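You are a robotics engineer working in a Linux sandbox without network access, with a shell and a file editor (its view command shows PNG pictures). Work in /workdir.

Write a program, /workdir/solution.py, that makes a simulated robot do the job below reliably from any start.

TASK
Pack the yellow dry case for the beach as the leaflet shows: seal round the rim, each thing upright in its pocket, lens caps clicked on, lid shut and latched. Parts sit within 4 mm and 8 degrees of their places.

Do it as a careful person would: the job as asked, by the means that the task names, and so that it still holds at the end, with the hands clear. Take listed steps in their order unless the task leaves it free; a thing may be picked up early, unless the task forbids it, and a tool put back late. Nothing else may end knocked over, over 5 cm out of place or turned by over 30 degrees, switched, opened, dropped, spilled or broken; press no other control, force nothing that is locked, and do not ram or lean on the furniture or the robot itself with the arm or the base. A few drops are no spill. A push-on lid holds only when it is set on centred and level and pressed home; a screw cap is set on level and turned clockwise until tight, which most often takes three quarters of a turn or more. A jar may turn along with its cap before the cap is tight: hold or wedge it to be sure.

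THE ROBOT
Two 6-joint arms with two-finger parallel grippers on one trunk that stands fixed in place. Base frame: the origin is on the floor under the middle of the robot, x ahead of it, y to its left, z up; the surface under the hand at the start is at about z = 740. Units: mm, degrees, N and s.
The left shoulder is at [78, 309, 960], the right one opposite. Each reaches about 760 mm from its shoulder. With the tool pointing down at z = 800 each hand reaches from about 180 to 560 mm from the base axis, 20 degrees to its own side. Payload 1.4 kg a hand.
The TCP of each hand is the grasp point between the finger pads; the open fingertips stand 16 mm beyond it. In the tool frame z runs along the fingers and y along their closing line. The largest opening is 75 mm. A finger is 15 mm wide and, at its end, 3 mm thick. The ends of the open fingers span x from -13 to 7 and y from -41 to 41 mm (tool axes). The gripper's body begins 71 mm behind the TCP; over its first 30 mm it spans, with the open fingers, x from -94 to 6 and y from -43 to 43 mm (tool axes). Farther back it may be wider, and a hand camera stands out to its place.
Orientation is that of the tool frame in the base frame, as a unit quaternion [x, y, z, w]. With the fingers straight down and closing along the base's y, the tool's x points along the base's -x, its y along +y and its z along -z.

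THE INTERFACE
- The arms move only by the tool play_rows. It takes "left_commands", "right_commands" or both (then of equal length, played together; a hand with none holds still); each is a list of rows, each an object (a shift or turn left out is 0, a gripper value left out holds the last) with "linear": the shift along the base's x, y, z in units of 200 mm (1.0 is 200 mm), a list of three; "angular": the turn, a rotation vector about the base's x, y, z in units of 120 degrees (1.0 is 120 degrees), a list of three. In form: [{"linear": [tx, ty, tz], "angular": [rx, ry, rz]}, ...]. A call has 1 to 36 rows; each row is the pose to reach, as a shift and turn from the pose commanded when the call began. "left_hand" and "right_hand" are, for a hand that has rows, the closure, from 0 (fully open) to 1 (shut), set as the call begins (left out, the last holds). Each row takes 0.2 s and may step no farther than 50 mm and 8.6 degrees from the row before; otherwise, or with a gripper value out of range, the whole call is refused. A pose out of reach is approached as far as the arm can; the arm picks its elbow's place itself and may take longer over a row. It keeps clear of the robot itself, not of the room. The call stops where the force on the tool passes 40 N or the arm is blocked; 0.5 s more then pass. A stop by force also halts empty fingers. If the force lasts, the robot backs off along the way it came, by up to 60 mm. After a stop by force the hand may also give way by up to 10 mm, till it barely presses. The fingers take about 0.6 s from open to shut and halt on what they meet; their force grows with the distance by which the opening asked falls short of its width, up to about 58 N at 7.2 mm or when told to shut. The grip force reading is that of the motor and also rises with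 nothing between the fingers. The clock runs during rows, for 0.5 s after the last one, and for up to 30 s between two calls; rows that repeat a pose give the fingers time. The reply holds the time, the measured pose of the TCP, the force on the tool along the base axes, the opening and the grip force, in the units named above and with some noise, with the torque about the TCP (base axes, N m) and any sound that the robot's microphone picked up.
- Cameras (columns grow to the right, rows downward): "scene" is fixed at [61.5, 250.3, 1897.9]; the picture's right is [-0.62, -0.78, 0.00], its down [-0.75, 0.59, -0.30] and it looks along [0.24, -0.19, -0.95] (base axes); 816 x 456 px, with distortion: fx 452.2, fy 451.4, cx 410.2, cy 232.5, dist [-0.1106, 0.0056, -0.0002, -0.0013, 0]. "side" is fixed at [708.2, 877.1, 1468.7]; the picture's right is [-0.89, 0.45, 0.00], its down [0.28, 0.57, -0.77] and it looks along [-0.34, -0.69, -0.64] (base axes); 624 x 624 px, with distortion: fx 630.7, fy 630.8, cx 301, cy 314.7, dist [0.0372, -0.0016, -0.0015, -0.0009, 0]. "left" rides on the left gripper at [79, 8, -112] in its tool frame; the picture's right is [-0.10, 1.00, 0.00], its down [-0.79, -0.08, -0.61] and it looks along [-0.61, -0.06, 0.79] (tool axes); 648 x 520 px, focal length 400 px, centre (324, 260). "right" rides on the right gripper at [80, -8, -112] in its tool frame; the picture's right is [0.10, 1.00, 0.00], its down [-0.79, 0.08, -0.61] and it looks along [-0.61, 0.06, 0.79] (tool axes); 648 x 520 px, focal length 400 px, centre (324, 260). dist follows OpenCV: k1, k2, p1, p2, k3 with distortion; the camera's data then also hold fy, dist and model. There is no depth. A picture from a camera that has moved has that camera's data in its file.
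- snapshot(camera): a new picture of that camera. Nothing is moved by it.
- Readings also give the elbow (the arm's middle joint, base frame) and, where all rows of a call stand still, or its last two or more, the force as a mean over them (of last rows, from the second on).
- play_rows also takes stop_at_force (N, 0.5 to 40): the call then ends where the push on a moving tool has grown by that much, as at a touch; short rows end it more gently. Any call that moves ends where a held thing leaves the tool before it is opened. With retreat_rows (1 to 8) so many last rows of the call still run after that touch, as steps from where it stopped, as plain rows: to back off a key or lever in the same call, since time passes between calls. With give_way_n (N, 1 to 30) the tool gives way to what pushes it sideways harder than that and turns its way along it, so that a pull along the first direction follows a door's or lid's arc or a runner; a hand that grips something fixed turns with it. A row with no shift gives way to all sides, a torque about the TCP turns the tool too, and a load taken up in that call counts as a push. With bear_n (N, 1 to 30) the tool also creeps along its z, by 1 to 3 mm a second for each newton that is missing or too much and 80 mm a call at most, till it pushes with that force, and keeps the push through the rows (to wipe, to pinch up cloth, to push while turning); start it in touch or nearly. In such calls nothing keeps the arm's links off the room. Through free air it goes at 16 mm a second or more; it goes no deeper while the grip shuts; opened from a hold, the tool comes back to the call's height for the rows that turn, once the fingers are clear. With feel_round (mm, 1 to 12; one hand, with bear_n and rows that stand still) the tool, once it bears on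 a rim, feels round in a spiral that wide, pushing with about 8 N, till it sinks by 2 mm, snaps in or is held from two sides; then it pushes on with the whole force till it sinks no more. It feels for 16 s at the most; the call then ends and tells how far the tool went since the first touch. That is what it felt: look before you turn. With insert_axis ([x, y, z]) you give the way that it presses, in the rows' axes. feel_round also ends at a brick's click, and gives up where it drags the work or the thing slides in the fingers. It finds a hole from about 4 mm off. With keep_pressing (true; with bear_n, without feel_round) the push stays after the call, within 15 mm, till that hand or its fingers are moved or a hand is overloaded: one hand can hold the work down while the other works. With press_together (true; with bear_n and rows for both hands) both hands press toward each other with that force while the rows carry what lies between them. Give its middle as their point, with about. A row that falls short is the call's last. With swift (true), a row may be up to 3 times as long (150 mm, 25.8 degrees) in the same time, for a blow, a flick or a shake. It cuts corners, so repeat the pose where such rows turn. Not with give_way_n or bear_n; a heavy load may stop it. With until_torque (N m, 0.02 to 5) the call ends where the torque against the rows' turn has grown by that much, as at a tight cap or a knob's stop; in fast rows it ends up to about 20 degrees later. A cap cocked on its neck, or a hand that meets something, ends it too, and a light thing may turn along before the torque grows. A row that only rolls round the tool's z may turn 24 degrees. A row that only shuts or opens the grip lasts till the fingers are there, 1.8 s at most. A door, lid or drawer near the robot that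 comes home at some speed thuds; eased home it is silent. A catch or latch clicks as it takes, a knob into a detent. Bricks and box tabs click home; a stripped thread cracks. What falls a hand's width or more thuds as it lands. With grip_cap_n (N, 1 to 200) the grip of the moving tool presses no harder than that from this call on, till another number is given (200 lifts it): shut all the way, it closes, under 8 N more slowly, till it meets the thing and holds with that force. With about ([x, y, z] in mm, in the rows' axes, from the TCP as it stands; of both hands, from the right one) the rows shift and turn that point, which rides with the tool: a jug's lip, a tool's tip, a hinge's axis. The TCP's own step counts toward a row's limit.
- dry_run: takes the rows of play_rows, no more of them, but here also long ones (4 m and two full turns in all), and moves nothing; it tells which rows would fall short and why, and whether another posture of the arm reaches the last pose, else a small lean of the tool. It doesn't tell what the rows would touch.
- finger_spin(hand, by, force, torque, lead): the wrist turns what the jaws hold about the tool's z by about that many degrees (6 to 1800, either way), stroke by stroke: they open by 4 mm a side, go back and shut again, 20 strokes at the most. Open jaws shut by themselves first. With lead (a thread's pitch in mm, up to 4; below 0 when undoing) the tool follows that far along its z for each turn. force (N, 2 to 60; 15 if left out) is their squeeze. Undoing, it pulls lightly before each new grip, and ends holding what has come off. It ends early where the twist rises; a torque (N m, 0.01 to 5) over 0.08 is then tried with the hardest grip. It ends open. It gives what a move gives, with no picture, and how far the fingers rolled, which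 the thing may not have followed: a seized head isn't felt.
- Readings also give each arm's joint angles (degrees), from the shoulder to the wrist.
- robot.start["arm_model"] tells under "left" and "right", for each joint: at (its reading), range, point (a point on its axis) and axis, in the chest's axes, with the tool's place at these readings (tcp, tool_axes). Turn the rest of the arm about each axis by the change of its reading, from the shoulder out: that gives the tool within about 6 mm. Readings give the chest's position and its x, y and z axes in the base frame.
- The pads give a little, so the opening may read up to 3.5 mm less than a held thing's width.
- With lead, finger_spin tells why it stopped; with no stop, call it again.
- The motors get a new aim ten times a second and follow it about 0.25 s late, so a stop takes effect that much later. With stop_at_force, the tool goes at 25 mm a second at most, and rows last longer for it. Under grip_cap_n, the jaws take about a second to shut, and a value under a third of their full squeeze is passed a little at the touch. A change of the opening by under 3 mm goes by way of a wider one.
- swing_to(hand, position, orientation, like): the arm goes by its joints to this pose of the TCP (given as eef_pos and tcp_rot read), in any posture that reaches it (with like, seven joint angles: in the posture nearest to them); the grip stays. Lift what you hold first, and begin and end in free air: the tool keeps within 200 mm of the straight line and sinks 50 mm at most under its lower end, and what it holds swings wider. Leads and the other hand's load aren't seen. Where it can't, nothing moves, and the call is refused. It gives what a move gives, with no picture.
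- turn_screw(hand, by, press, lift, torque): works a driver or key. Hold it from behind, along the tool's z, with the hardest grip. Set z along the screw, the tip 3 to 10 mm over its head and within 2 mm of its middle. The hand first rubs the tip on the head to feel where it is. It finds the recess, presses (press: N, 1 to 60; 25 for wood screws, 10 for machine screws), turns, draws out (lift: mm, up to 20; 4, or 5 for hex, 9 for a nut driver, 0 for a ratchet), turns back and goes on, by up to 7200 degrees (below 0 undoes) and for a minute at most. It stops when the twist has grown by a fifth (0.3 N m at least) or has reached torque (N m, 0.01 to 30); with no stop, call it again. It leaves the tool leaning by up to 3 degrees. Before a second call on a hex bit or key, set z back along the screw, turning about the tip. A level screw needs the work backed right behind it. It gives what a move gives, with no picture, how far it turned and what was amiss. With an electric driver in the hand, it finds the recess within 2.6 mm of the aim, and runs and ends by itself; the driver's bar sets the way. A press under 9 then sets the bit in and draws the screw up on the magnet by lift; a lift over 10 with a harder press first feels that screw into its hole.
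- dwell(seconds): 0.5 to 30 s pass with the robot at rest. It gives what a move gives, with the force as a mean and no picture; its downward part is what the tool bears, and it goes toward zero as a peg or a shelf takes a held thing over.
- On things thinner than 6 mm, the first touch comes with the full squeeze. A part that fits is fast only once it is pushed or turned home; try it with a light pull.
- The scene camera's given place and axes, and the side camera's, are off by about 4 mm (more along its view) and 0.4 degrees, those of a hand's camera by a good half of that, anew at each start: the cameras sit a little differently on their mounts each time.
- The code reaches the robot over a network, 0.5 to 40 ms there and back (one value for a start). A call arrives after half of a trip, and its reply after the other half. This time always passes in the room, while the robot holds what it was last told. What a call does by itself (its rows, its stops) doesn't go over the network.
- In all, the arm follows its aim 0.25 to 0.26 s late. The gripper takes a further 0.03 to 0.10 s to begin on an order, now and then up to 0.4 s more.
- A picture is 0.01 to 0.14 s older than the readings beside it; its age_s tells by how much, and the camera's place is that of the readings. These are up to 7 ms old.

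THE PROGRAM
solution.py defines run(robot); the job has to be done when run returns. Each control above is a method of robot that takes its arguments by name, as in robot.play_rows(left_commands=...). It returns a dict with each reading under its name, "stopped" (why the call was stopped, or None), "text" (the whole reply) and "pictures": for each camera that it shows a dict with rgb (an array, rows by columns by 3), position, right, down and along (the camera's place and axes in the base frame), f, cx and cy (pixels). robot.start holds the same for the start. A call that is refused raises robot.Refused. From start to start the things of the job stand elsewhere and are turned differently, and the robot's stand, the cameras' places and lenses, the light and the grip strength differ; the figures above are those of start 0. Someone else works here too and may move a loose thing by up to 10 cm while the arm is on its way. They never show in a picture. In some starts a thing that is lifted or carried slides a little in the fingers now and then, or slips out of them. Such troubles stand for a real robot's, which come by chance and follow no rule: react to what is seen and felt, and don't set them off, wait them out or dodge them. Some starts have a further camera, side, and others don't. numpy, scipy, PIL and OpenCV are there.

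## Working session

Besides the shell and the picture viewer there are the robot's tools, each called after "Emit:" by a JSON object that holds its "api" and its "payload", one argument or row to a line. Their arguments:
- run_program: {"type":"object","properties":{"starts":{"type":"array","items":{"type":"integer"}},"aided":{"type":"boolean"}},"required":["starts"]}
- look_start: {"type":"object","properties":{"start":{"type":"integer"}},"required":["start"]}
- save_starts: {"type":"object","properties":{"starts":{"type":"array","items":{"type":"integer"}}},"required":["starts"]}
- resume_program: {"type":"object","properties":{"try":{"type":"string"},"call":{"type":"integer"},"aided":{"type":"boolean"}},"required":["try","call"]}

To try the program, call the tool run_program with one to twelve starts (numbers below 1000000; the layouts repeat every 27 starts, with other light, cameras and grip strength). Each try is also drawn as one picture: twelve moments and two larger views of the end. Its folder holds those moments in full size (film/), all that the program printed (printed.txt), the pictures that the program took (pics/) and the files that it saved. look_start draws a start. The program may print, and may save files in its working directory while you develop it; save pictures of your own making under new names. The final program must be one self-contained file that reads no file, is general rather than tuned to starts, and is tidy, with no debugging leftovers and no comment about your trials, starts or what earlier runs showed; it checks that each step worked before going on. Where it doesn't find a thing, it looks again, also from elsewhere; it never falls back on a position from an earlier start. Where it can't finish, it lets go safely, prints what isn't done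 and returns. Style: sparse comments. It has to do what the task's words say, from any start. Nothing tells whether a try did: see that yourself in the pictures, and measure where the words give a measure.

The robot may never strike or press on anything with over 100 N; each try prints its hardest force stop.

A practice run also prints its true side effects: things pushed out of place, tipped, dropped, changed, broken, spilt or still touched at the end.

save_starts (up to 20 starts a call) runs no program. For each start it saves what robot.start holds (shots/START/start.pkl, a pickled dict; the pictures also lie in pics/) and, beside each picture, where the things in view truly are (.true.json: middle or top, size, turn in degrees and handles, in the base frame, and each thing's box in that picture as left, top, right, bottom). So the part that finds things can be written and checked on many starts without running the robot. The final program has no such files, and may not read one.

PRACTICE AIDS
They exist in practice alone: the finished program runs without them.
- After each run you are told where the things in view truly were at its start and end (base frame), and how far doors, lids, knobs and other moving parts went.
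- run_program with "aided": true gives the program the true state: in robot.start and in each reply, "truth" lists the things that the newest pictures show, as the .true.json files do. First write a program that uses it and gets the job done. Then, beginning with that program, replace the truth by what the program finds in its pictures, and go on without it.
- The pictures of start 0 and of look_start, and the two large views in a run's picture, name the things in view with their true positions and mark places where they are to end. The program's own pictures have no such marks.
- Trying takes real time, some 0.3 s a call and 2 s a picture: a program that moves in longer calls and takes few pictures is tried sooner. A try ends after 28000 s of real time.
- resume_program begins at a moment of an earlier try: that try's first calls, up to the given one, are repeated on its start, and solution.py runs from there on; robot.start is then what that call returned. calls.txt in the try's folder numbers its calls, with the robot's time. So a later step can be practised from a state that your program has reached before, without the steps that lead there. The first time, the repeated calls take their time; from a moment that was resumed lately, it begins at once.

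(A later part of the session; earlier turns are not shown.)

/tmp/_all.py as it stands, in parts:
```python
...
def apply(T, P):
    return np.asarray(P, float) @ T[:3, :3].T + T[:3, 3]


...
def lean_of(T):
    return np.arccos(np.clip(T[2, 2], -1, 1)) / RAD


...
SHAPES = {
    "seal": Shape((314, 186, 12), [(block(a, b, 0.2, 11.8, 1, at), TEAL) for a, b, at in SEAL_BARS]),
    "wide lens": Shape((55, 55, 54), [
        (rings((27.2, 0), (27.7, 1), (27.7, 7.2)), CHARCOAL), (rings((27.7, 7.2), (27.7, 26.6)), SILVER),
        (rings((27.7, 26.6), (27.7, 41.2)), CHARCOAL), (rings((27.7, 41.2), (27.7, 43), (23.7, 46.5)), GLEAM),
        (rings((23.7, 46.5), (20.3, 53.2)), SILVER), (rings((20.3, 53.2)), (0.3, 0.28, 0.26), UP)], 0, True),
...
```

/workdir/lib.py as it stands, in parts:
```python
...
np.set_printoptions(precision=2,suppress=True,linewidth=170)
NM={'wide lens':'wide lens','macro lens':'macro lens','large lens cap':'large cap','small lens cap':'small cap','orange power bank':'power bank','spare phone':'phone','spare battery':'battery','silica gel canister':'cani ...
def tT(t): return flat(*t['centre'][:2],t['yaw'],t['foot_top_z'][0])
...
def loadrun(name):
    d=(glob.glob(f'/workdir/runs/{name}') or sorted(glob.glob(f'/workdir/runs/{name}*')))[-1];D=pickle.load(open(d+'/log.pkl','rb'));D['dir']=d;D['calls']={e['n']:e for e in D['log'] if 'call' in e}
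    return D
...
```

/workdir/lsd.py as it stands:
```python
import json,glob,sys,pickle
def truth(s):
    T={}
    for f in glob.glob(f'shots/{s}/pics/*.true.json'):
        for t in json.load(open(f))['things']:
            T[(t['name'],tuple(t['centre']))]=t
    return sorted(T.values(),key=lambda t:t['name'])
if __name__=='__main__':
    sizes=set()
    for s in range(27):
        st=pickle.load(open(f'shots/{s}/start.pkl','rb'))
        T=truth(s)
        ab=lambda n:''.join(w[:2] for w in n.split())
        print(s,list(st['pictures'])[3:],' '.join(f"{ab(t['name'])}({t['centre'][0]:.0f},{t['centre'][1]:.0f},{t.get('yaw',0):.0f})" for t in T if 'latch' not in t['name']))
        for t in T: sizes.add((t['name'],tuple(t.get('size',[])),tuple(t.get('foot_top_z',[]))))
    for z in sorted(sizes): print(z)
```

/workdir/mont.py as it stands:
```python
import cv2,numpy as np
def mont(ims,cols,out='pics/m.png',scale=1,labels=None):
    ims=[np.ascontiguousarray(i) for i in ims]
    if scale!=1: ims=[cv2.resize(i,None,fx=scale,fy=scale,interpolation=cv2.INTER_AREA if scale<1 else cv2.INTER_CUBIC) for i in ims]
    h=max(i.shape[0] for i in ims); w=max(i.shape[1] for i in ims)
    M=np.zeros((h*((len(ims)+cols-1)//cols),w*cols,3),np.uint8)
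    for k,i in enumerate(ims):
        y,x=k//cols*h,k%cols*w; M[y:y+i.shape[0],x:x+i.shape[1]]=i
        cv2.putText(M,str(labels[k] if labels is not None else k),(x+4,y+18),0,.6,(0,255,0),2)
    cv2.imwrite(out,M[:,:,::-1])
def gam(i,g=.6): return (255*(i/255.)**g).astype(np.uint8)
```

```bash
cd /workdir && export OMP_NUM_THREADS=1 && cat > /tmp/a.py <<'E'
from lib import *
np.set_printoptions(precision=1)
for d in sorted(glob.glob('runs/03*')+glob.glob('runs/029*')+glob.glob('runs/028*')+glob.glob('runs/027*')):
    try: D=loadrun(d[5:])
    except Exception: continue
    L=D['log']
    for i,e in enumerate(L):
        if e.get('tag')=='held' and e['name']!='seal' and 'wide' in e:
            nx=[x for x in L[i+1:i+3] if x['n']==e['n'] and 'tag' in x];tags=[x['tag'] for x in nx]
            if 'case' not in tags: continue
            C=nx[tags.index('case')]['T'];tr=D['calls'][e['n']]['reply'].get('truth',[])
            tc=[tT(t) for t in tr if t['name']=='dry case'];tt=[t for t in tr if NM.get(t['name'])==e['name']]
            if not tc or not tt: continue
            h=(0,0,SHAPES[e['name']].height/2)
            def err(T):
                c=apply(tc[0]@inv(C)@T,h);t=min(tt,key=lambda t:norm(t['centre']-c));return (t['centre']-c)@T[:3,:3],t['tilt']-lean_of(inv(C)@T)
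            er,tl=err(e['T']);g=e['slid']-e['kept'];dw=e['wide']-e['d'][::2]
            if norm(er)>4.5 or abs(tl)>4 or (g>.08 and norm(dw)>3) or 'SLID' in tags:
                print(d[5:],e['n'],e['name'],e['kept'],e['slid'],'err',er,round(tl),'d',e['d'][::2],'wide',e['wide'],('SLID',err(nx[0]['T'])[0]) if 'SLID' in tags else '')
E
python3 - < /tmp/a.py | sed 's/  */ /g;s/array//' 
```

```text
027_start1 83 wide lens 0.65 0.62 err [ 183.2 -256.1 14.7] 1 d [ 1.5 -2.8 1.4] wide [ 1.6 -2.7 1.2] 
027_start1 86 wide lens 0.64 0.59 err [ 184.5 -254.2 1.5] 0 d [ 1.6 -2.9 1.3] wide [ 0.2 -1.9 -3.5] 
027_start1 109 macro lens 0.85 0.86 err [ 92.3 -176.5 15.1] -1 d [ 0.5 0.1 -0.9] wide [ 1.5 -1. -2. ] 
027_start1 111 macro lens 0.78 0.71 err [ 91.5 -175.2 -0.5] 0 d [ 0.6 -0.1 -1. ] wide [ 0.4 0.2 -0.2] 
027_start1 133 large cap 0.9 0.9 err [-241.3 -443.1 51.8] 0 d [0.1 0.1 0.2] wide [ 0.2 -0. 0.2] 
027_start1 136 large cap 0.92 0.92 err [-240.3 -441.4 36.5] -1 d [0.1 0.1 0.1] wide [0.1 0.1 0.1] 
027_start1 160 small cap 0.93 0.94 err [ 49. -129.7 50.6] 0 d [-0.5 -0.4 0.5] wide [-0.3 -0.7 0.8] 
027_start1 163 small cap 0.91 0.91 err [ 46.7 -131.9 41.6] 0 d [-0.4 -0.5 0.6] wide [-0.3 -0.7 0.8] 
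027_start1 191 power bank 0.94 0.94 err [ 22.7 168.3 20.7] -1 d [-0.1 -0.8 0.6] wide [-0. -1. 0.5] 
027_start1 194 power bank 0.93 0.93 err [ 22.6 173.4 13.9] -1 d [-0.1 -0.9 0.5] wide [-0. -1. 0.5] 
027_start1 217 phone 0.7 0.93 err [-270.5 -5. 5.7] -8 d [ 3.2 1.4 -0.2] wide [ 5.8 0.5 -7. ] ('SLID', ([1.8, 0.4, 0.2]))
027_start1 220 phone 0.96 0.95 err [ -4.9 1.6 -11.9] 6 d [ 3.4 -0.4 0.6] wide [ 3.6 -2. 0.9] 
027_start1 244 battery 0.85 0.93 err [-225.7 37.1 9.5] 0 d [ 0.2 -2.4 -1. ] wide [ 0.9 -3.9 -1.5] 
027_start1 247 battery 0.91 0.92 err [-224.1 39.3 0.2] -1 d [ 0.2 -2.4 -1. ] wide [ 0.2 -2.3 -0.9] 
027_start1 270 battery 0.91 0.91 err [-100.6 443. -35.8] 0 d [-2.1 1.5 -0.1] wide [-2. 1.3 -0.2] 
027_start1 273 battery 0.94 0.96 err [-100.4 444.3 -40.1] -1 d [-1.7 0.6 -0.5] wide [-1.9 0.3 1.3] 
027_start1 301 battery 0.57 0.79 err [-258.7 15.5 69.7] -6 d [-4.3 2.1 -0.9] wide [-7. 10.9 -6.1] 
027_start1 304 battery 0.61 0.75 err [-261.4 17.8 46.6] -6 d [-0.1 3.7 -2.3] wide [ -3.3 8.2 -10.7] 
027_start1 316 battery 0.64 0.84 err [ 0.4 20.7 2.6] -1 d [ 5.1 -1.4 0.9] wide [-6.7 12.1 -2.2] 
027_start1 319 battery 0.57 0.69 err [ -0.8 38.6 -21. ] -4 d [ 5.1 -1.5 0.8] wide [-7.4 8.3 -5.7] 
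027_start1 333 battery 0.58 0.81 err [ 0.3 19.3 1.3] 3 d [ 4.9 -2.2 1.3] wide [-6.4 9.2 -5.1] 
027_start1 336 battery 0.61 0.83 err [ -6.4 27.7 -18.4] -1 d [ 2.3 0.5 -0.1] wide [-6. 8.8 -2.2] 
027_start1 350 battery 0.5 0.83 err [ 0.3 17.3 1. ] 4 d [ 3.1 -0.3 0.4] wide [-6.5 9.5 -4.9] 
027_start1 353 battery 0.59 0.69 err [ -3.6 12.1 -27.5] 3 d [-4.2 7.5 -3.2] wide [-6.8 7.8 -1.8] 
027_start1 376 canister 0.8 0.92 err [ 62.4 174.7 20.5] 1 d [-0.9 -0.6 0.9] wide [-0.6 0.6 -0.9] 
027_start1 379 canister 0.93 0.94 err [ 62.3 173.2 2.2] 0 d [-2.1 1.8 2.1] wide [-2.2 2.2 2.4] 
027_start1 402 card reader 0.92 0.98 err [-238.4 -135.6 31.2] 1 d [-0.5 -0.6 -0.3] wide [ 0.6 -2.3 -1.4] 
027_start1 405 card reader 0.94 0.96 err [-237.3 -134.9 1.1] -1 d [-0.2 -1.2 -0.3] wide [ 0.6 -2.2 -0.8] 
027_start1 429 card 0.94 0.97 err [ 75.5 3.9 -54.9] -1 d [ 0.4 0.2 -0. ] wide [ 0.7 0. -1. ] 
027_start1 431 card 0.93 0.95 err [ 75.8 3.7 -55.3] -1 d [ 0.4 0.2 -0.1] wide [ 0.6 0.6 -1.4] 
027_start1 455 card 0.95 0.95 err [-251.2 -42. -38.1] -2 d [0.3 0.2 0.1] wide [0.4 0.4 0.2] 
027_start1 458 card 0.96 0.9 err [-251.1 -43.1 -38.9] -2 d [0.4 0.2 0. ] wide [3.1 2.5 4.8] 
027_start10 88 wide lens 0.68 0.68 err [ 112.5 -441.1 19.8] 0 d [-0.6 1.1 0.3] wide [-0.6 1.2 0.2] 
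027_start10 91 wide lens 0.69 0.7 err [ 114. -443.4 5.1] -1 d [-0.6 1.1 0.2] wide [-0.6 1.1 0.2] 
027_start10 114 macro lens 0.89 0.88 err [ 161.4 -287. 7.6] 0 d [-0.3 0.1 -1. ] wide [-0.5 0.4 -0.8] 
027_start10 116 macro lens 0.88 0.75 err [ 162. -285.9 -3.8] 0 d [-0.3 0.2 -1. ] wide [-2.2 2.4 7.9] 
027_start10 138 large cap 0.9 0.91 err [-207.7 82.9 42.3] 0 d [-1.3 -0.2 -0.1] wide [-1.2 -0.3 -0. ] 
027_start10 141 large cap 0.89 0.89 err [-210.5 80.3 32.9] 0 d [-1.3 -0.2 -0.1] wide [-1.3 -0.2 -0.1] 
027_start10 187 small cap 0.92 0.92 err [112.2 -45. 56.9] 0 d [0.3 0.9 0.3] wide [0.5 0.7 0.4] 
027_start10 190 small cap 0.88 0.88 err [110.5 -46.9 40.1] 1 d [0.4 0.9 0.3] wide [0.4 0.8 0.4] 
027_start10 212 power bank 0.92 0.97 err [304.2 274.5 9.4] 0 d [-0.1 -1.3 0. ] wide [ 0.5 -3. -0.2] 
027_start10 215 power bank 0.95 0.96 err [305.8 277.6 -2.2] 0 d [ 0.2 -2.2 0.1] wide [ 0.6 -3.1 0.1] 
027_start10 276 phone 0.91 0.91 err [ 85.5 -170.9 -184.9] -113 d [1.9 1.1 0.3] wide [1.8 1.3 0.3] 
027_start10 279 phone 0.91 0.92 err [ 93.2 -173.5 -182.9] -115 d [1.9 1.2 0.3] wide [1. 2.4 0.3] 
027_start10 303 battery 0.93 0.95 err [ 58.6 -26.6 -36.5] -1 d [-2.4 2.7 -1.1] wide [-2.3 2.6 -1. ] 
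027_start10 306 battery 0.9 0.95 err [ 58.4 -25.4 -37.3] -1 d [-2.3 2.4 -1.2] wide [-1.9 0.8 0. ] 
027_start10 328 battery 0.91 0.9 err [-58.5 -17.8 -39. ] -1 d [-0.6 0.3 -0.4] wide [-0.5 0.1 -0.5] 
027_start10 331 battery 0.97 0.93 err [-59.7 -17.5 -39.7] -2 d [-1.4 0.9 1.8] wide [ 1.2 -3.6 -2. ] 
027_start10 354 battery 0.89 0.94 err [-93.4 180.8 38.4] 0 d [-1.2 1. -0.3] wide [ 0.6 -2.5 -1.6] 
027_start10 357 battery 0.93 0.94 err [-93. 180.2 1.1] 0 d [-1. 0.8 -0.3] wide [-0.8 0.5 -0.4] 
027_start10 381 canister 0.9 0.9 err [191.9 141.7 25.4] 0 d [-0.7 1.6 2.5] wide [-1. 2.1 3. ] 
027_start10 384 canister 0.92 0.93 err [190.6 143.7 8.5] 0 d [-0.6 1.4 2.5] wide [-0.4 1.1 2.6] 
027_start10 408 card reader 0.88 0.98 err [-150.7 -74.7 31.2] -1 d [ 0.7 -0.3 -0.1] wide [ 1.8 -2.1 -0.7] 
027_start10 411 card reader 0.94 0.96 err [-152.6 -76.7 5.2] -1 d [ 0.9 -0.4 -0.4] wide [ 2.3 -2. -2. ] 
027_start10 433 card 0.85 0.89 err [ 78. -2.4 -51.9] -1 d [1.9 0.7 0.4] wide [2.1 0.3 0.6] 
027_start10 435 card 0.92 0.89 err [ 77.7 -2.2 -51.6] -1 d [1.9 0.7 0.4] wide [2.3 0.1 0.3] 
027_start10 461 card 0.81 0.88 err [-299.3 -15.8 5.2] -1 d [-1.4 -0.4 -0.4] wide [-0.9 0.5 -2.9] 
027_start10 464 card 0.82 0.83 err [-297.7 17.1 -31.9] -2 d [-1.3 -0.4 -0.5] wide [-1.1 0. -1.7] 
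027_start20 157 wide lens 0.71 0.71 err [ 167.7 -380.8 16. ] -1 d [ 0.8 -1.8 -0.1] wide [ 0.8 -1.8 -0.2] 
027_start20 160 wide lens 0.7 0.7 err [ 167. -379.6 1.5] 0 d [ 0.8 -1.8 -0.2] wide [ 0.8 -1.8 -0.3] 
027_start20 183 macro lens 0.87 0.92 err [ 70.3 -184.6 13.9] 0 d [-0.7 -0.4 -1.2] wide [-0.1 -1. -1.7] 
027_start20 186 macro lens 0.85 0.83 err [ 73.9 -181.9 -0.6] 0 d [-0.6 -0.4 -1.1] wide [-0.6 -0.4 -1. ] 
027_start20 226 large cap 0.87 0.87 err [ -44.2 -318.5 46.1] -1 d [-0.6 0.6 -0.6] wide [-0.6 0.6 -0.6] 
027_start20 228 large cap 0.86 0.88 err [ -44.2 -319.2 35.2] -1 d [-0.7 0.8 -1.1] wide [-1. 1.3 -2.4] 
027_start20 258 small cap 0.94 0.95 err [-156.1 -32.7 49.5] 1 d [0.6 0.2 0.1] wide [0.7 0.1 0.2] 
027_start20 261 small cap 0.94 0.95 err [-155.5 -31.4 42.9] 0 d [0.7 0.2 0.2] wide [0.8 0. 0.5] 
027_start20 284 power bank 0.94 0.96 err [130.3 262.8 13.6] 1 d [-0.8 -1.1 0.5] wide [-0.9 -1.5 1.1] 
027_start20 287 power bank 0.96 0.96 err [126.8 260.9 2. ] 0 d [-0.8 -1.2 0.8] wide [-0.9 -1.5 1.3] 
027_start20 310 phone 0.92 0.91 err [-261.8 24. -2.7] 0 d [ 0.4 -0.2 0.2] wide [ 2.9 4.6 -1.7] 
027_start20 313 phone 0.93 0.92 err [-265.6 18.7 -13.8] -1 d [ 0.6 -0.3 0.1] wide [0.8 3.4 1.4] 
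027_start20 349 battery 0.87 0.9 err [ -94.6 -468.3 -33.6] -2 d [ 1.1 -0.3 -1. ] wide [ 1.7 -1.4 -1.2] 
027_start20 352 battery 0.87 0.89 err [ -95. -467. -33.3] -2 d [ 1.2 -0.4 -1. ] wide [ 1.5 -0.8 -1. ] 
027_start20 393 battery 0.89 0.89 err [-55.1 103.1 31.5] -1 d [-0.8 -2.6 -0.8] wide [-0.7 -2.7 -0.7] 
027_start20 396 battery 0.88 0.88 err [-59.3 101.3 -4.7] 0 d [-0.8 -2.6 -0.7] wide [-0.7 -2.6 -0.7] 
027_start20 432 canister 0.9 0.93 err [119.8 294. 40.5] 0 d [ 0.1 -0.9 -0.6] wide [-3. 2.7 2.3] 
027_start20 434 canister 0.92 0.92 err [118.4 292. 0.1] -1 d [ 0.2 -1. -0.6] wide [-2.9 2.5 2.2] 
027_start20 458 card reader 0.91 0.97 err [-137. 13.7 14.4] 0 d [-1.3 -2. 0.6] wide [ 0.3 -4. -0.8] 
027_start20 461 card reader 0.94 0.97 err [-136.7 17.9 4.6] 0 d [-1. -2.4 0.3] wide [ 0.6 -4.1 -1.1] 
027_start20 484 card 0.82 0.78 err [ 78.4 -2.9 -55.4] -1 d [-1.5 -0.4 -0.3] wide [-1.1 0. -2.2] 
027_start20 487 card 0.78 0.74 err [ 78. -2.7 -55.8] -1 d [-1.6 -0.5 -0.3] wide [-1.3 0.3 -2.4] 
027_start20 511 card 0.86 0.87 err [-250. -6.7 -34.9] -2 d [-0.2 0. -0.1] wide [ 0.1 0.5 -1.7] 
027_start20 514 card 0.87 0.87 err [-250.2 -7.1 -35.7] -2 d [-0.2 0. -0.2] wide [-0.1 0.5 -1.5] 
027_start22 84 wide lens 0.71 0.71 err [ 140.9 -201.4 12.3] -1 d [ 0.3 -2.4 -0.3] wide [ 0.4 -2.5 -0.3] 
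027_start22 87 wide lens 0.7 0.7 err [ 140.1 -197.3 -4. ] -1 d [ 0.4 -2.4 -0.3] wide [ 0.4 -2.5 -0.3] 
027_start22 129 macro lens 0.84 0.89 err [ 157.9 -186. 10.8] -1 d [-0.6 -0.6 -0.3] wide [ 0.3 -1.9 -2. ] 
027_start22 132 macro lens 0.81 0.83 err [ 157.9 -180.3 -1.8] -1 d [-0.5 -0.8 -0.9] wide [-0.3 -1.1 -1.3] 
027_start22 156 large cap 0.93 0.93 err [ 309.6 -200.4 44.7] -1 d [ 0. -0.9 0.9] wide [ 0.1 -1. 0.9] 
027_start22 159 large cap 0.96 0.96 err [ 308.9 -201.4 34. ] -1 d [ 0. -0.9 0.9] wide [ 0. -0.9 0.9] 
027_start22 181 small cap 0.95 0.96 err [224.5 57.9 56.8] -1 d [ 1. -1.1 0.8] wide [ 1.2 -1.3 1.1] 
027_start22 183 small cap 0.91 0.91 err [224.2 58.2 41.3] -1 d [ 1. -1.1 0.8] wide [ 1. -1.2 0.8] 
027_start22 232 power bank 0.9 0.9 err [ 18.7 -79.8 -222.9] -92 d [ 1.8 -0.1 1. ] wide [ 1.9 -0.4 1. ] 
027_start22 235 power bank 0.89 0.89 err [ 24.8 -93.6 -223.6] -93 d [ 1.9 -0.2 1. ] wide [ 1.8 -0.3 1.1] 
027_start22 259 phone 0.89 0.9 err [-263.7 -158.2 -2.2] -1 d [-1. 0.4 0.2] wide [-1.7 0.8 0.2] 
027_start22 262 phone 0.91 0.91 err [-265.3 -159.1 -10.4] -2 d [-1.3 0.6 0.2] wide [-1.9 1.2 0.2] 
027_start22 285 battery 0.88 0.89 err [ 36. 63.5 -44.6] -1 d [ 2.2 -2.7 -1.6] wide [ 2.4 -2.9 -1.5] 
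027_start22 287 battery 0.88 0.9 err [ 35.4 63.3 -45.4] -1 d [ 2.3 -2.9 -1.6] wide [ 2.5 -3.2 -1.5] 
027_start22 310 battery 0.84 0.89 err [-295. 181.1 36.8] 2 d [ 2.2 -6.9 -0.5] wide [ 2.7 -7.8 -0.7] 
027_start22 313 battery 0.76 0.86 err [-292.3 180.1 -0.2] 0 d [ 2.2 -7. -0.5] wide [ 2.4 -5.2 4.4] 
027_start22 337 battery 0.83 0.85 err [-260.4 292.5 33.4] 0 d [1.6 0.3 0.2] wide [2.4 0.8 4.1] 
027_start22 340 battery 0.82 0.81 err [-262.8 294.1 -1.4] -1 d [1.7 0. 0.2] wide [ 2. -0.4 0.1] 
027_start22 368 canister 0.95 0.95 err [68.8 86.6 18.1] 0 d [ 1. -0.8 -0.2] wide [ 1.1 -1. -0.2] 
027_start22 371 canister 0.95 0.96 err [69.8 88.2 -0.2] 0 d [ 1.1 -1. -0.3] wide [ 1.4 -1.5 -0.3] 
027_start22 395 card reader 0.93 0.96 err [-162.2 -87.4 27.8] 0 d [ 0.5 -1.2 0.6] wide [ 1.5 -2.3 -0.1] 
027_start22 398 card reader 0.93 0.96 err [-160.2 -87.5 3.4] 0 d [ 0.8 -1.5 0.5] wide [ 2. -2.9 -0.6] 
027_start22 421 card 0.9 0.91 err [ 72.7 3.1 -54.7] -2 d [-1.3 -0.4 -0.2] wide [-0.7 -0.2 -3.2] 
027_start22 424 card 0.88 0.88 err [ 72.2 2.9 -53.9] -2 d [-1.3 -0.3 -0.2] wide [-1.6 0.6 -0.6] 
027_start22 447 card 0.85 0.88 err [-208.9 -158.8 -39. ] -2 d [-0.3 0.1 -0.2] wide [ 0.2 0.9 -2.6] 
027_start22 450 card 0.83 0.85 err [-208.7 -158.9 -39.9] -2 d [-0.4 0.1 -0.2] wide [-0. 0.8 -3.5] 
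027_start23 85 wide lens 0.69 0.69 err [-403.5 139.2 19.4] 0 d [ 2.3 -2.7 -0.8] wide [ 2.3 -2.7 -0.8] 
027_start23 88 wide lens 0.7 0.7 err [-406.6 142.1 6.1] -1 d [ 2.3 -2.7 -0.8] wide [ 2.3 -2.7 -0.8] 
027_start23 111 macro lens 0.86 0.87 err [148.8 9.2 9.3] -1 d [-0.4 -0.2 -0.7] wide [ 1.1 -1.9 -2.4] 
027_start23 114 macro lens 0.83 0.85 err [150.9 9.9 4.4] 0 d [-0.2 -0.4 -0.8] wide [ 0.1 -0.7 -1.1] 
027_start23 138 large cap 0.93 0.93 err [ -53.7 -268.8 43.9] -1 d [-0.6 -0.3 -0. ] wide [-0.5 -0.4 0.1] 
027_start23 141 large cap 0.94 0.94 err [ -59. -264.2 33.5] 0 d [-0.6 -0.2 -0.1] wide [-0.7 -0.2 -0.1] 
027_start23 164 small cap 0.92 0.92 err [113.4 97.1 48.6] 0 d [-0.6 -0.6 0.2] wide [-0.6 -0.6 0.2] 
027_start23 167 small cap 0.92 0.92 err [113.8 99.5 38.7] -1 d [-0.6 -0.6 0.2] wide [-0.6 -0.6 0.3] 
027_start23 249 battery 0.8 0.92 err [-42. -27.1 -40.9] -2 d [ 0. -0.8 2.3] wide [ 1.2 -2. 3.8] 
027_start23 252 battery 0.83 0.95 err [-41.9 -26.9 -41.3] -2 d [-0. -0.6 2.4] wide [ 1.9 -2.7 4.4] 
027_start23 275 battery 0.8 0.84 err [ 139.2 -181.1 -45.9] -2 d [-1.2 -2.3 2. ] wide [-1.7 -1.6 1.9] 
027_start23 278 battery 0.92 0.92 err [-213.6 -84.3 2.3] 0 d [-1. -2.6 2. ] wide [-0.8 -2.9 2.1] 
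027_start23 299 battery 0.81 0.81 err [ -13.2 -334. 31.6] 0 d [-0.3 -6.1 0.2] wide [ 0.2 -6.5 -1.8] 
027_start23 302 battery 0.79 0.93 err [ -13.2 -333.4 -0.3] 0 d [-0.2 -6.3 0.1] wide [ 0.6 -8.4 -1.1] 
027_start23 336 canister 0.9 0.91 err [ 240.4 -107.9 15.9] 0 d [-0.8 -0.4 -1.9] wide [-0.7 -0.6 -2.1] 
027_start23 339 canister 0.92 0.93 err [ 237.4 -110.9 -6.4] 1 d [-0.7 -0.5 -1.9] wide [-1.5 0.4 1.5] 
027_start23 366 card reader 0.91 0.94 err [-238.4 -254.6 31.3] 1 d [ 1.2 -1. -0.2] wide [ 1.4 -1.2 -0.5] 
027_start23 369 card reader 0.87 0.95 err [-234.9 -255.5 8.1] 1 d [ 1.3 -1.2 -0.2] wide [ 2.1 -2.3 -1.4] 
027_start23 393 card 0.85 0.83 err [ 64.3 3.1 -53.8] -2 d [-1.6 -0.2 -0.1] wide [-1.8 0.3 -0.5] 
027_start23 396 card 0.75 0.65 err [ 64.4 2.7 -53.5] -2 d [-1.6 -0.1 -0.2] wide [-3.4 -0.5 -2.4] 
027_start23 409 card 0.89 0.9 err [-3.8 0.5 -2.5] 0 d [-1.5 -0.3 -0. ] wide [-1.8 0.3 -1.1] 
027_start23 412 card 0.75 0.59 err [-11.3 9.4 -11.5] -3 d [-1.6 -0.3 -0.1] wide [ 0.7 -1.3 1.6] 
027_start23 444 card 0.91 0.93 err [-312.1 -36.5 -38.1] 5 d [-1.5 -0.2 -0.2] wide [-1.5 0.4 -2.8] 
027_start23 446 card 0.96 0.97 err [-310.1 -36.1 -38.3] 5 d [-1.5 -0.2 -0.3] wide [-0.6 0.9 -2.3] 
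027_start24 84 wide lens 0.72 0.72 err [ 122.8 -242.2 14.6] -1 d [-0.3 -2. -0.3] wide [-0.3 -2. -0.3] 
027_start24 86 wide lens 0.71 0.71 err [ 124. -241.8 -3.2] 0 d [-0.3 -2. -0.3] wide [-0.2 -2.1 -0.2] 
027_start24 109 macro lens 0.8 0.8 err [-340.9 73.2 18. ] 0 d [ 1.5 -0.3 -0.9] wide [ 3.3 -2.3 -2.9] 
027_start24 111 macro lens 0.81 0.83 err [-339.4 71.6 8.7] -1 d [ 1.7 -0.5 -1.1] wide [1.1 0.3 1.9] 
027_start24 135 large cap 0.94 0.94 err [-196.5 -50.4 40.3] 0 d [1.6 0.3 0. ] wide [ 1.6 0.3 -0. ] 
027_start24 137 large cap 0.95 0.95 err [-195.6 -49.3 31.3] 0 d [1.5 0.3 0. ] wide [ 1.5 0.3 -0. ] 
027_start24 161 small cap 0.94 0.94 err [ -26.3 -132.1 54.7] 1 d [ 0.5 -0.3 0.3] wide [ 0.6 -0.5 0.6] 
027_start24 164 small cap 0.93 0.93 err [ -24.6 -129.6 41.1] 1 d [ 0.5 -0.3 0.3] wide [ 0.5 -0.4 0.4] 
027_start24 188 power bank 0.88 0.89 err [373.9 114.2 19.1] 1 d [-0.9 0.3 -2.1] wide [-0.9 -0.7 -3.1] 
027_start24 191 power bank 0.88 0.91 err [364.2 111.2 -2.8] 1 d [-0.9 -0.1 -2.6] wide [-1.4 -1.1 -4.3] 
027_start24 227 phone 0.87 0.92 err [-268.8 128.1 -11.3] -6 d [-0.6 -1.7 -1.1] wide [-1.1 -1.3 -1.1] 
027_start24 230 phone 0.88 0.84 err [-268.7 131.2 -19.8] -6 d [-0.6 -1.6 -1.2] wide [-1.6 0.3 1.1] 
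027_start24 254 battery 0.71 0.89 err [174.4 -97.1 -33.7] -2 d [-2.3 1. 1.9] wide [ 0.1 -1.1 6.2] 
027_start24 257 battery 0.86 0.9 err [174. -95.7 -34.4] -2 d [-2.6 1.5 2.2] wide [ 0.7 -1.7 6.8] 
027_start24 286 battery 0.85 0.86 err [-159.1 -84.1 -49.6] -4 d [-1.4 5.2 3.1] wide [-1.4 5.2 3.4] 
027_start24 289 battery 0.78 0.8 err [-159.5 -84.4 -50.4] -4 d [-1.5 5.4 3.2] wide [0.1 3.6 4.5] 
027_start24 313 battery 0.89 0.89 err [-223.5 -425.2 34.6] 1 d [ 1. -0.2 0.2] wide [ 1. -0.3 0.3] 
027_start24 316 battery 0.92 0.92 err [-224.5 -423. -2.1] 1 d [ 1.1 -0.3 0.2] wide [ 2.1 -3.1 -1.6] 
< truncated lines 151-1125 >
...5] 1 d [-0. 0. 0.3] wide [-0.1 0.1 0.3] 
035_start46 187 small cap 0.88 0.89 err [ 80.7 -98.4 37.4] 0 d [ 0. -0. 0.5] wide [ 0.1 -0.1 0.8] 
035_start46 211 power bank 0.96 0.97 err [-336.1 -97.9 13.5] 0 d [-2.8 -0.8 0.2] wide [-2.7 -1.1 0.5] 
035_start46 214 power bank 0.97 0.97 err [-336.2 -94.7 0.3] -1 d [-2.8 -1. 0.4] wide [-2.7 -1.2 0.6] 
035_start46 236 phone 0.91 0.93 err [-284.7 -19.4 -0.8] -2 d [-2.4 0.9 0.3] wide [-2.4 1. 0.3] 
035_start46 239 phone 0.85 0.92 err [-289.1 -18.3 -15.1] -2 d [-2.4 0.9 0.2] wide [-3.4 1.9 0.2] 
035_start46 262 battery 0.9 0.91 err [ 91.7 -79.7 -44.2] -1 d [ 0.6 0. -0.8] wide [ 0.7 -0. -0.7] 
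035_start46 265 battery 0.9 0.91 err [ 92.2 -80.4 -43.9] -1 d [ 0.6 -0. -0.7] wide [ 0.7 -0.1 -0.7] 
035_start46 287 battery 0.8 0.79 err [-122.9 69.5 -41.7] -1 d [-1.9 0.8 0.6] wide [ 0.7 -2.5 -1.2] 
035_start46 290 battery 0.77 0.83 err [-122.2 69.1 -40.7] -1 d [ 0.6 -2.4 -1.2] wide [-0.6 -0.2 3.5] 
035_start46 313 battery 0.86 0.86 err [275.1 10.1 34.8] 1 d [-1.1 1.6 -0.2] wide [-1. 1.5 -0.3] 
035_start46 316 battery 0.85 0.85 err [273.2 15.4 -0.2] 0 d [-1. 1.6 -0.3] wide [-1.1 1.7 -0.3] 
035_start46 336 canister 0.94 0.94 err [315.7 61.4 9.4] -1 d [ 1.7 -1. -0.7] wide [ 1.9 -1.3 -0.7] 
035_start46 339 canister 0.94 0.96 err [317.4 63.4 -4.8] -1 d [ 1.9 -1.4 -0.8] wide [ 2.5 -2.4 -0.9] 
035_start46 363 card reader 0.99 0.99 err [-127.8 -163. 27.2] 0 d [ 0.7 -0.1 0.1] wide [ 1.1 -0.5 -0.3] 
035_start46 366 card reader 0.95 0.95 err [-123.2 -163.2 -1. ] 0 d [ 0.8 -0.2 0.1] wide [ 1.4 -0.9 -0.3] 
035_start46 391 card 0.76 0.71 err [ 90. -0.9 -52.9] -2 d [-1.8 -0.3 -0.2] wide [-1.9 0. -0.5] 
035_start46 394 card 0.79 0.93 err [ 91.3 -1.4 -53.1] -2 d [-1.8 -0.2 -0.2] wide [-1.7 -0.4 -0.4] 
035_start46 418 card 0.76 0.83 err [-212.1 -31.5 6. ] -1 d [-0.6 0.3 -0.2] wide [-0.8 0.7 -1. ] 
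035_start46 421 card 0.76 0.67 err [-212.2 -38.4 -12.4] -1 d [-0.6 0.4 -0.3] wide [-0.4 0.4 -0.5] 
035_start57 100 wide lens 0.78 0.78 err [-313.4 -402.8 21. ] 0 d [-0.8 -0.1 -0. ] wide [-0.8 -0.1 -0.1] 
035_start57 103 wide lens 0.76 0.76 err [-309.9 -406.5 0. ] 0 d [-0.8 -0.1 0. ] wide [-0.8 0. -0.1] 
035_start57 135 macro lens 0.82 0.86 err [-172. 8.6 13. ] 0 d [ 0.4 0.4 -0.4] wide [ 0.8 0. -1. ] 
035_start57 138 macro lens 0.79 0.79 err [-167.9 7.3 2.4] -1 d [ 0.4 0.3 -0.4] wide [ 0.5 0.3 -0.5] 
035_start57 162 large cap 0.89 0.89 err [-297.1 42.3 39.4] 0 d [ 1.8 -0.1 0.2] wide [ 1.8 -0.1 0.3] 
035_start57 165 large cap 0.89 0.89 err [-298.8 42.4 31.3] 0 d [ 1.8 -0.1 0.2] wide [ 1.8 -0.1 0.2] 
035_start57 194 small cap 0.87 0.87 err [178.3 -27.2 49.4] 1 d [-0.2 -0. 0.6] wide [-0.2 -0. 0.9] 
035_start57 197 small cap 0.87 0.87 err [177.1 -30.5 41.1] 0 d [-0.2 -0. 0.7] wide [-0.2 -0. 0.9] 
035_start57 221 power bank 0.89 0.89 err [124.3 454.7 14.7] 0 d [-3.7 -0.8 -0.4] wide [-3.6 -1. -0.3] 
035_start57 224 power bank 0.88 0.89 err [127.6 456.3 8.1] -1 d [-3.7 -0.9 -0.4] wide [-2.9 -1.6 -0.4] 
035_start57 262 phone 0.89 0.94 err [-295.6 178.4 -20.1] -5 d [0.2 1.7 0.1] wide [-0.6 2.6 0.1] 
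035_start57 265 phone 0.92 0.95 err [-297.8 184.1 -31.2] -6 d [-0.1 2.1 0.1] wide [-0.7 2.8 0.1] 
035_start57 290 battery 0.92 0.92 err [-146.9 22.6 -40. ] -1 d [-1.4 -0.5 -0.8] wide [-1.3 -0.7 -0.8] 
035_start57 293 battery 0.92 0.93 err [-147. 22.8 -39.7] -1 d [-1.4 -0.6 -0.8] wide [-1.3 -0.7 -0.7] 
035_start57 315 battery 0.83 0.83 err [-173.7 49.4 28.8] 0 d [-1.5 0.8 0.4] wide [-1.4 0.6 0.4] 
035_start57 318 battery 0.8 0.94 err [-170.1 51. -2. ] -1 d [-1.6 1.3 0.9] wide [-1. 2.1 4.6] 
035_start57 343 battery 0.57 0.94 err [-459.7 -147.9 35.2] 0 d [-1.7 5. 0.3] wide [-0.4 5.6 1. ] ('SLID', ([ 0.7, 1.9, -0.1]))
035_start57 346 battery 0.9 0.92 err [ 4.4 4.7 -30. ] -1 d [-0.3 5.4 1. ] wide [ 0.6 4.4 -0. ] 
035_start57 370 canister 0.92 0.94 err [-272. 235.2 11.6] -1 d [-2.2 -0.3 0.9] wide [-2.4 0.2 1.3] 
035_start57 373 canister 0.94 0.94 err [-275.1 235.9 -4.4] 0 d [-2.3 -0.1 1.1] wide [-2.3 0. 1.3] 
035_start57 395 card reader 0.92 0.97 err [294.8 112.1 30.2] 0 d [-0.6 -1.1 0.8] wide [-0.2 -1.8 1. ] 
035_start57 398 card reader 0.98 0.99 err [295.5 112.3 2.9] 0 d [-0.5 -1.1 0.7] wide [ 0.2 -1.8 0.3] 
035_start57 423 card 0.79 0.75 err [ 91.9 26.7 -44.2] -2 d [-1.4 -0.3 -0.1] wide [-1.5 -0.3 0.2] 
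035_start57 425 card 0.98 0.98 err [ 90.4 26.5 -44.6] -2 d [-1.3 -0.4 0. ] wide [-1.2 -0.5 -0.4] 
035_start57 450 card 0.8 0.71 err [-258.4 51.3 4.9] -7 d [-1.7 -0.2 -0.1] wide [-1.9 0.1 -0.3] 
035_start57 452 card 0.66 0.94 err [-256.9 48.4 -11.6] -5 d [-1.7 -0.1 -0.2] wide [-1. 0.2 -0.4] ('SLID', ([ 2.4, 1.3, -0.4]))
035_start59 90 wide lens 0.71 0.71 err [198. -53.1 9.3] 0 d [ 0.4 -2.9 -0.6] wide [ 0.4 -2.9 -0.7] 
035_start59 92 wide lens 0.69 0.69 err [197.7 -55.3 -8.7] 0 d [ 0.4 -2.9 -0.6] wide [ 0.4 -2.9 -0.6] 
035_start59 157 macro lens 0.71 0.74 err [ 45.7 -5.1 -27.7] -62 d [-0.8 1.4 1.2] wide [-0.8 1.1 2.2] 
035_start59 160 macro lens 0.73 0.72 err [ 45.6 -8.2 -35.7] -61 d [-0.9 1.4 1.6] wide [-1. 1.5 2.6] 
035_start59 184 large cap 0.88 0.88 err [ 78. -484.7 39.2] 0 d [-0.6 -2.2 0.5] wide [-0.6 -2.2 0.6] 
035_start59 186 large cap 0.92 0.91 err [ 79.3 -484.6 29.1] 0 d [-0.6 -2.2 0.5] wide [-0.7 -2.1 0.5] 
035_start59 213 small cap 0.88 0.88 err [235.3 43.8 53.8] 0 d [ 0.8 -1.2 0.7] wide [ 0.9 -1.2 1. ] 
035_start59 216 small cap 0.83 0.83 err [234.4 42.9 45.6] 0 d [ 0.8 -1.2 0.8] wide [ 0.8 -1.1 0.9] 
035_start59 246 power bank 0.91 0.91 err [224.5 -30.4 21.7] 0 d [ 3.4 -3.1 0.1] wide [ 3.6 -3.2 0.3] 
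035_start59 249 power bank 0.92 0.92 err [227.4 -33.6 6.8] -1 d [ 3.4 -3.1 0.3] wide [ 3.5 -3.1 0.4] 
035_start59 319 phone 0.98 0.99 err [-244. -102.7 24. ] 150 d [-0.9 -0.1 0.2] wide [-0.7 -0.3 0.2] 
035_start59 321 phone 0.99 0.99 err [-243. -107.6 15.4] 150 d [-0.6 -0.4 0.3] wide [-0.6 -0.3 0.3] 
035_start59 334 phone 0.97 0.97 err [0.9 0.5 0. ] 178 d [-0.6 -0.2 1.1] wide [-0.5 -0.3 1.2] 
035_start59 337 phone 0.9 0.91 err [ 2.1 5.2 -3.5] 179 d [-0.6 -0.2 1.1] wide [-0.4 -0.5 1.2] 
035_start59 352 phone 0.77 0.95 err [-0.8 -0.3 4.1] 169 d [2.9 1.9 3. ] wide [ 0. -1.5 10.4] 
035_start59 355 phone 0.83 0.95 err [ 3.1 -6.5 0.6] 171 d [4. 2.5 3.7] wide [ 0.1 -1.6 10.3] 
035_start59 388 battery 0.9 0.9 err [ 36.3 150.6 8.6] 0 d [ 0.5 -0.6 -0.6] wide [ 0.6 -0.6 -0.5] 
035_start59 391 battery 0.9 0.89 err [ 35.7 149.3 -3.7] 0 d [ 0.5 -0.5 -0.5] wide [ 0.5 -0.5 -0.5] 
035_start59 415 battery 0.75 0.8 err [ 107.6 -181.1 -41.1] -1 d [ 1.9 -3.6 -0.4] wide [ 2.5 -4.7 -0.6] 
035_start59 418 battery 0.8 0.81 err [ 108.4 -179.8 -42.7] -1 d [ 2.2 -4.2 -0.5] wide [ 2.5 -4.7 -0.5] 
035_start59 442 battery 0.5 0.81 err [142.9 402.4 32.1] 1 d [ 1.3 -1.1 -0.4] wide [ 2.9 0.5 -1.8] ('SLID', ([ 2.9, 0.1, -3.2]))
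035_start59 445 battery 0.82 0.82 err [ 2.4 -1.3 -37.6] -2 d [ 2.8 0.5 -1.8] wide [ 2.9 0.4 -1.9] 
035_start59 467 canister 0.95 0.95 err [221.9 165.7 14.5] -1 d [ 1. 0.1 -0.6] wide [ 0.8 0.5 -0.5] 
035_start59 469 canister 0.96 0.96 err [222.6 166.4 -6.1] -1 d [ 1. 0. -0.6] wide [ 1. 0.1 -0.6] 
035_start59 494 card reader 0.96 0.96 err [127.8 228.3 28.2] 0 d [ 0.4 -0.3 0.2] wide [ 1.3 -1.3 -1. ] 
035_start59 497 card reader 0.91 0.94 err [125.6 226.8 1.9] -1 d [ 0.5 -0.6 0.3] wide [ 1. -1.5 0.6] 
035_start59 522 card 0.91 0.95 err [-83.2 -1.3 -53.3] -1 d [-0. 0.1 -0.1] wide [ 0.5 0.3 -2.1] 
035_start59 524 card 0.92 0.92 err [-83. -1.3 -53.1] -1 d [ 0. 0.1 -0.1] wide [ 0. 0.6 -1. ] 
035_start59 539 card 0.93 0.9 err [ -0.8 0.2 -15.8] 0 d [ 0.1 0.1 -0.1] wide [ 0. 0.3 -1. ] 
035_start59 554 card 0.9 0.93 err [ -1.6 -0.7 -17.7] 0 d [ 0.1 0.1 -0. ] wide [-0.1 0.4 0.3] 
035_start59 568 card 0.95 0.97 err [ 0.4 1.5 -17.4] 0 d [ 0. 0.1 -0.2] wide [ 0. 0.7 -0.8] 
035_start59 584 card 0.92 0.92 err [ -3.2 -0.1 -14.6] -1 d [ 0.1 0.1 -0.1] wide [ 0. 0.4 -0.5] 
035_start59 610 card 0.89 0.83 err [ -72.7 -158.7 -38.3] -2 d [-1.4 -0.3 -0.2] wide [-0.5 0.8 -1.4] 
035_start59 613 card 0.89 0.85 err [ -71.2 -156.9 -39.4] -2 d [-1.4 -0.2 -0.2] wide [-1.6 0.6 -2.3] 
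035_start66 87 wide lens 0.72 0.72 err [-349.1 101.4 13.3] 0 d [ 1.4 -3.9 -0.8] wide [ 1.4 -3.9 -0.7] 
035_start66 90 wide lens 0.74 0.73 err [-350.7 101.1 -1.4] 0 d [ 1.4 -3.9 -0.8] wide [ 1.4 -3.9 -0.7] 
035_start66 114 macro lens 0.86 0.85 err [ 39.1 -201.2 14.9] 0 d [-0.6 -0.6 -0.1] wide [ 0.8 -1.9 -1.6] 
035_start66 117 macro lens 0.84 0.84 err [ 41. -201.2 3.6] -1 d [-0.5 -0.6 -0.1] wide [-0.5 -0.5 -0.2] 
035_start66 140 large cap 0.93 0.93 err [ 199.2 -109.2 44.1] 1 d [-0.4 -1.1 0.5] wide [-0.4 -1.1 0.5] 
035_start66 142 large cap 0.91 0.91 err [ 201.6 -109.1 30.1] 1 d [-0.4 -1.1 0.5] wide [-0.4 -1.1 0.5] 
035_start66 167 small cap 0.89 0.88 err [ 29.3 -120.1 51.1] 0 d [ 0.3 -0.1 0. ] wide [ 0.2 0.2 -0.1] 
035_start66 169 small cap 0.84 0.85 err [ 30. -122.2 43.5] 0 d [ 0.3 -0. 0.1] wide [0.2 0.2 0.1] 
035_start66 193 power bank 0.89 0.9 err [-171.8 381.5 20.8] -1 d [ 0.9 -1.8 0. ] wide [ 1. -2.2 0.2] 
035_start66 196 power bank 0.92 0.92 err [-171.9 385.9 9. ] -2 d [ 1. -2.1 0.1] wide [ 1. -2.2 0.2] 
035_start66 232 phone 0.87 0.93 err [-212.3 92.7 -102.4] -19 d [-0.2 -4.6 1.3] wide [-0.8 -5.6 -1.5] 
035_start66 235 phone 0.85 0.92 err [-209.6 91.3 -113.4] -18 d [-0.1 -5. 1. ] wide [-1.2 -5.1 -1.5] 
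035_start66 258 battery 0.74 0.88 err [-48.7 112.8 2.6] -1 d [ 2. 6.3 -2.1] wide [ 0.1 12.8 -3.1] 
035_start66 260 battery 0.7 0.84 err [-49.6 109.3 -9.4] -1 d [ 1.8 6.6 -2.1] wide [ 0.6 12.2 -2.7] 
035_start66 277 battery 0.64 0.88 err [ -0.4 2.6 -15.9] 0 d [-0.1 -0.9 2. ] wide [-0.2 13.4 -3. ] 
035_start66 280 battery 0.74 0.83 err [ -2.1 -4. -17.9] 3 d [ 2.1 6.1 -2.1] wide [ 0.4 12.2 -3. ] 
035_start66 289 battery 0.7 0.88 err [ -0.7 5.6 -17.6] -1 d [ 4.9 -1.2 -4.9] wide [-0.4 12.4 -5.1] 
035_start66 292 battery 0.62 0.79 err [ -0.3 4.2 -14.6] -2 d [0.2 3.9 1. ] wide [-0.7 11. -3.2] 
035_start66 304 battery 0.72 0.89 err [ -1. 5.7 -12.2] -1 d [ 5.5 2. -0.5] wide [ 1.1 12. 1.3] 
035_start66 307 battery 0.75 0.89 err [ 0.1 9.3 -17.2] 1 d [ 5.4 2.2 -0.5] wide [ 1. 12.3 1.4] 
035_start66 319 battery 0.76 0.89 err [ 0. 2.9 -7.5] 0 d [2.4 6.7 1.4] wide [ 0.7 12.5 0.6] 
035_start66 322 battery 0.76 0.9 err [ -0.7 0.3 -13.9] -2 d [2.4 6.7 1.4] wide [ 0.9 11.9 0.5] 
035_start66 331 battery 0.63 0.91 err [ -0.2 3. -14. ] -1 d [ 3.8 0.7 -2.2] wide [ 0.7 12.3 0.4] 
035_start66 334 battery 0.67 0.87 err [ -1.3 5.2 -18. ] 3 d [ 3.5 5.7 -0.9] wide [ 0.8 12.1 0.4] 
035_start66 351 battery 0.71 0.91 err [ -0.3 4.4 -12.6] 1 d [4.3 2.3 0.2] wide [ 0.7 12.1 0.1] 
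035_start66 354 battery 0.58 0.88 err [ 0.9 5. -23.5] 0 d [ 3.2 6.5 -0.9] wide [ 0.5 12.3 -0.1] 
035_start66 389 battery 0.85 0.9 err [184.6 -13.2 14.3] 0 d [-0.8 0.7 1.6] wide [ 1.2 -1.4 -1. ] 
035_start66 392 battery 0.88 0.88 err [184.8 -11.2 -0.7] 1 d [ 1.2 -1.4 -1. ] wide [ 1.2 -1.5 -0.9] 
035_start66 416 battery 0.75 0.8 err [ 87.7 12.6 -40.3] -1 d [-1.6 -0.6 0.6] wide [-0.4 -0. 5.7] 
035_start66 419 battery 0.83 0.96 err [ 87.3 15. -40.3] -1 d [-1.8 -0.2 0.8] wide [-1. -1.8 0.1] 
035_start66 443 battery 0.76 0.75 err [-194.3 138.5 34.9] 0 d [ 0. -0.3 0.5] wide [ 2.5 -1.2 6.5] 
035_start66 446 battery 0.8 0.87 err [-194.4 139.9 -0.7] 0 d [ 0.1 -0.5 0.4] wide [ 1.3 -0.9 -3.6] 
035_start66 473 canister 0.96 0.96 err [129.2 321.1 19.5] 0 d [ 0.2 -0.9 -1.2] wide [ 0.4 -1.1 -1.3] 
035_start66 476 canister 0.97 0.98 err [127.1 321.2 -0.5] 1 d [ 0.3 -1. -1.3] wide [ 0.5 -1.2 -1.3] 
035_start66 501 card reader 0.83 0.92 err [-167.1 92. 30.5] -1 d [-0.4 -0.5 0. ] wide [ 0.5 -3.2 0.4] 
035_start66 504 card reader 0.95 0.95 err [-168. 90. -0.2] -1 d [-0.2 -0.7 0.1] wide [ 0.4 -1.3 -1.3] 
035_start66 530 card 0.85 0.85 err [ 66.1 24. -38.4] -3 d [ 0.8 0.4 -0.2] wide [ 0.8 0.1 -0.7] 
035_start66 533 card 0.79 0.77 err [ 65. 23.7 -38.3] -3 d [ 0.8 0.4 -0.3] wide [-0. -1.2 1.3] 
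035_start66 559 card 0.94 0.94 err [-204.5 -91.1 -11.4] 0 d [1.2 0.3 0.1] wide [1.1 0.4 0.4] 
035_start66 562 card 0.97 0.97 err [-204.8 -91.7 -12.8] 0 d [1.2 0.4 0.1] wide [1.2 0.5 0.4] 
035_start70 107 wide lens 0.67 0.67 err [ 228.7 -338.4 18.8] 0 d [ 0. -0.1 0.1] wide [ 0. -0.2 0.1] 
035_start70 110 wide lens 0.66 0.66 err [ 232.1 -337.4 1.4] 1 d [ 0. -0.1 0.1] wide [-0. -0.1 0. ] 
035_start70 132 macro lens 0.87 0.87 err [ 69.4 -224.9 15.7] -1 d [ 0.3 -0.1 -0.9] wide [ 0.7 -0.4 -1.2] 
035_start70 134 macro lens 0.83 0.82 err [ 68.5 -223.8 2.1] 0 d [ 0.5 -0.2 -1. ] wide [ 0.5 -0.2 -0.9] 
035_start70 156 large cap 0.92 0.92 err [ 18.3 -458.7 44.8] 0 d [ 0.1 -0.8 0.3] wide [ 0.2 -0.9 0.3] 
035_start70 159 large cap 0.89 0.89 err [ 19.7 -457.1 33.4] 0 d [ 0.1 -0.7 0.2] wide [ 0.1 -0.7 0.2] 
035_start70 182 small cap 0.88 0.88 err [ 94.7 -124.9 49.2] 0 d [0.4 0.1 0.4] wide [0.4 0. 0.6] 
035_start70 185 small cap 0.9 0.9 err [ 92.4 -125.5 38.1] -1 d [0.4 0. 0.5] wide [ 0.5 -0.1 0.7] 
035_start70 208 power bank 0.81 0.82 err [ 29.1 367.6 26.6] -1 d [ 2.1 -3.2 0.2] wide [ 1.5 -7.6 -4.9] 
035_start70 211 power bank 0.84 0.86 err [ 25.2 370.9 14.9] -1 d [ 2. -3.3 0. ] wide [ 1.7 -3.7 -0.8] 
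035_start70 250 phone 0.81 0.86 err [-239.9 127.6 -28. ] -4 d [ 1.7 -1.7 1. ] wide [ 1.4 -3.5 -0.6] 
035_start70 253 phone 0.64 0.92 err [-241.5 127.7 -25.8] -5 d [ 0.8 -1. -1.3] wide [ 0.4 -2.3 -0.6] ('SLID', ([-2.5, 1. , -0.4]))
035_start70 284 battery 0.89 0.94 err [146.7 -91.3 -41.2] -1 d [ 0. -3.7 0.1] wide [ 0.2 -4.5 -0.9] 
035_start70 287 battery 0.77 0.86 err [146.1 -91.2 -42.6] -1 d [ 0.1 -3.9 0. ] wide [ 0.6 -1.6 6.7] 
035_start70 309 battery 0.77 0.77 err [ 54.5 273.4 -35.5] -3 d [-0.4 0.6 3.4] wide [-0.2 0.3 3.6] 
035_start70 311 battery 0.73 0.75 err [ 53.5 273.6 -34. ] -4 d [-0.3 0.5 3.5] wide [-0.2 0.4 3.5] 
035_start70 335 battery 0.79 0.79 err [-115.2 175.7 33.2] -1 d [0.7 0.9 2.8] wide [0.7 0.9 3.1] 
035_start70 337 battery 0.79 0.81 err [-114.2 177.3 1. ] 1 d [ 1.3 -0.7 1.6] wide [ 1.7 -1.7 1. ] 
035_start70 360 canister 0.88 0.89 err [200. 22.3 16.5] 1 d [ 0.9 -1.7 -1.3] wide [-0.2 -0.4 2.1] 
035_start70 363 canister 0.91 0.91 err [196.7 18.2 9.8] 0 d [-0.3 -0.4 2. ] wide [-0.2 -0.4 2.2] 
035_start70 385 card reader 0.81 0.9 err [-265.7 -342.3 22.9] 0 d [ 0.9 -1.5 0.5] wide [ 0.1 -1.2 7.6] 
035_start70 387 card reader 0.79 0.88 err [-264.6 -343.3 -2.5] 0 d [ 1. -1.8 0.7] wide [ 0.7 -2.6 5.6] 
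035_start70 424 card 0.89 0.92 err [-92.6 -1.7 -50.4] 1 d [ 0.8 0.3 -0.1] wide [ 1.1 -0.2 -2.4] 
035_start70 427 card 0.9 0.93 err [-92.5 -0.6 -49.2] 1 d [ 0.8 0.3 -0.2] wide [ 1.4 0.6 -2.3] 
035_start70 443 card 0.87 0.9 err [ -5.7 3.1 -13. ] 0 d [ 0.9 0.3 -0.2] wide [ 1.3 0.5 -2.4] 
035_start70 459 card 0.8 0.83 err [ -4.6 3.4 -13.4] -1 d [ 0.9 0.3 -0.1] wide [1.1 0.4 0.1] 
035_start70 475 card 0.8 0.82 err [ -3.1 3.8 -14.2] -1 d [ 0.9 0.3 -0.1] wide [ 1.2 0.4 -2.2] 
035_start70 491 card 0.89 0.92 err [ -6.2 3.1 -12.9] -1 d [ 0.9 0.3 -0.2] wide [ 1.4 -0.3 -2.5] 
035_start70 515 card 0.86 0.87 err [-178.7 -153.2 -25.3] 0 d [ 0.9 0.4 -0.4] wide [ 0.8 0.4 -1.1] 
035_start70 518 card 0.93 0.94 err [-178.3 -153.4 -26. ] 0 d [ 0.9 0.4 -0.4] wide [ 0.1 0. -2.4] 
```

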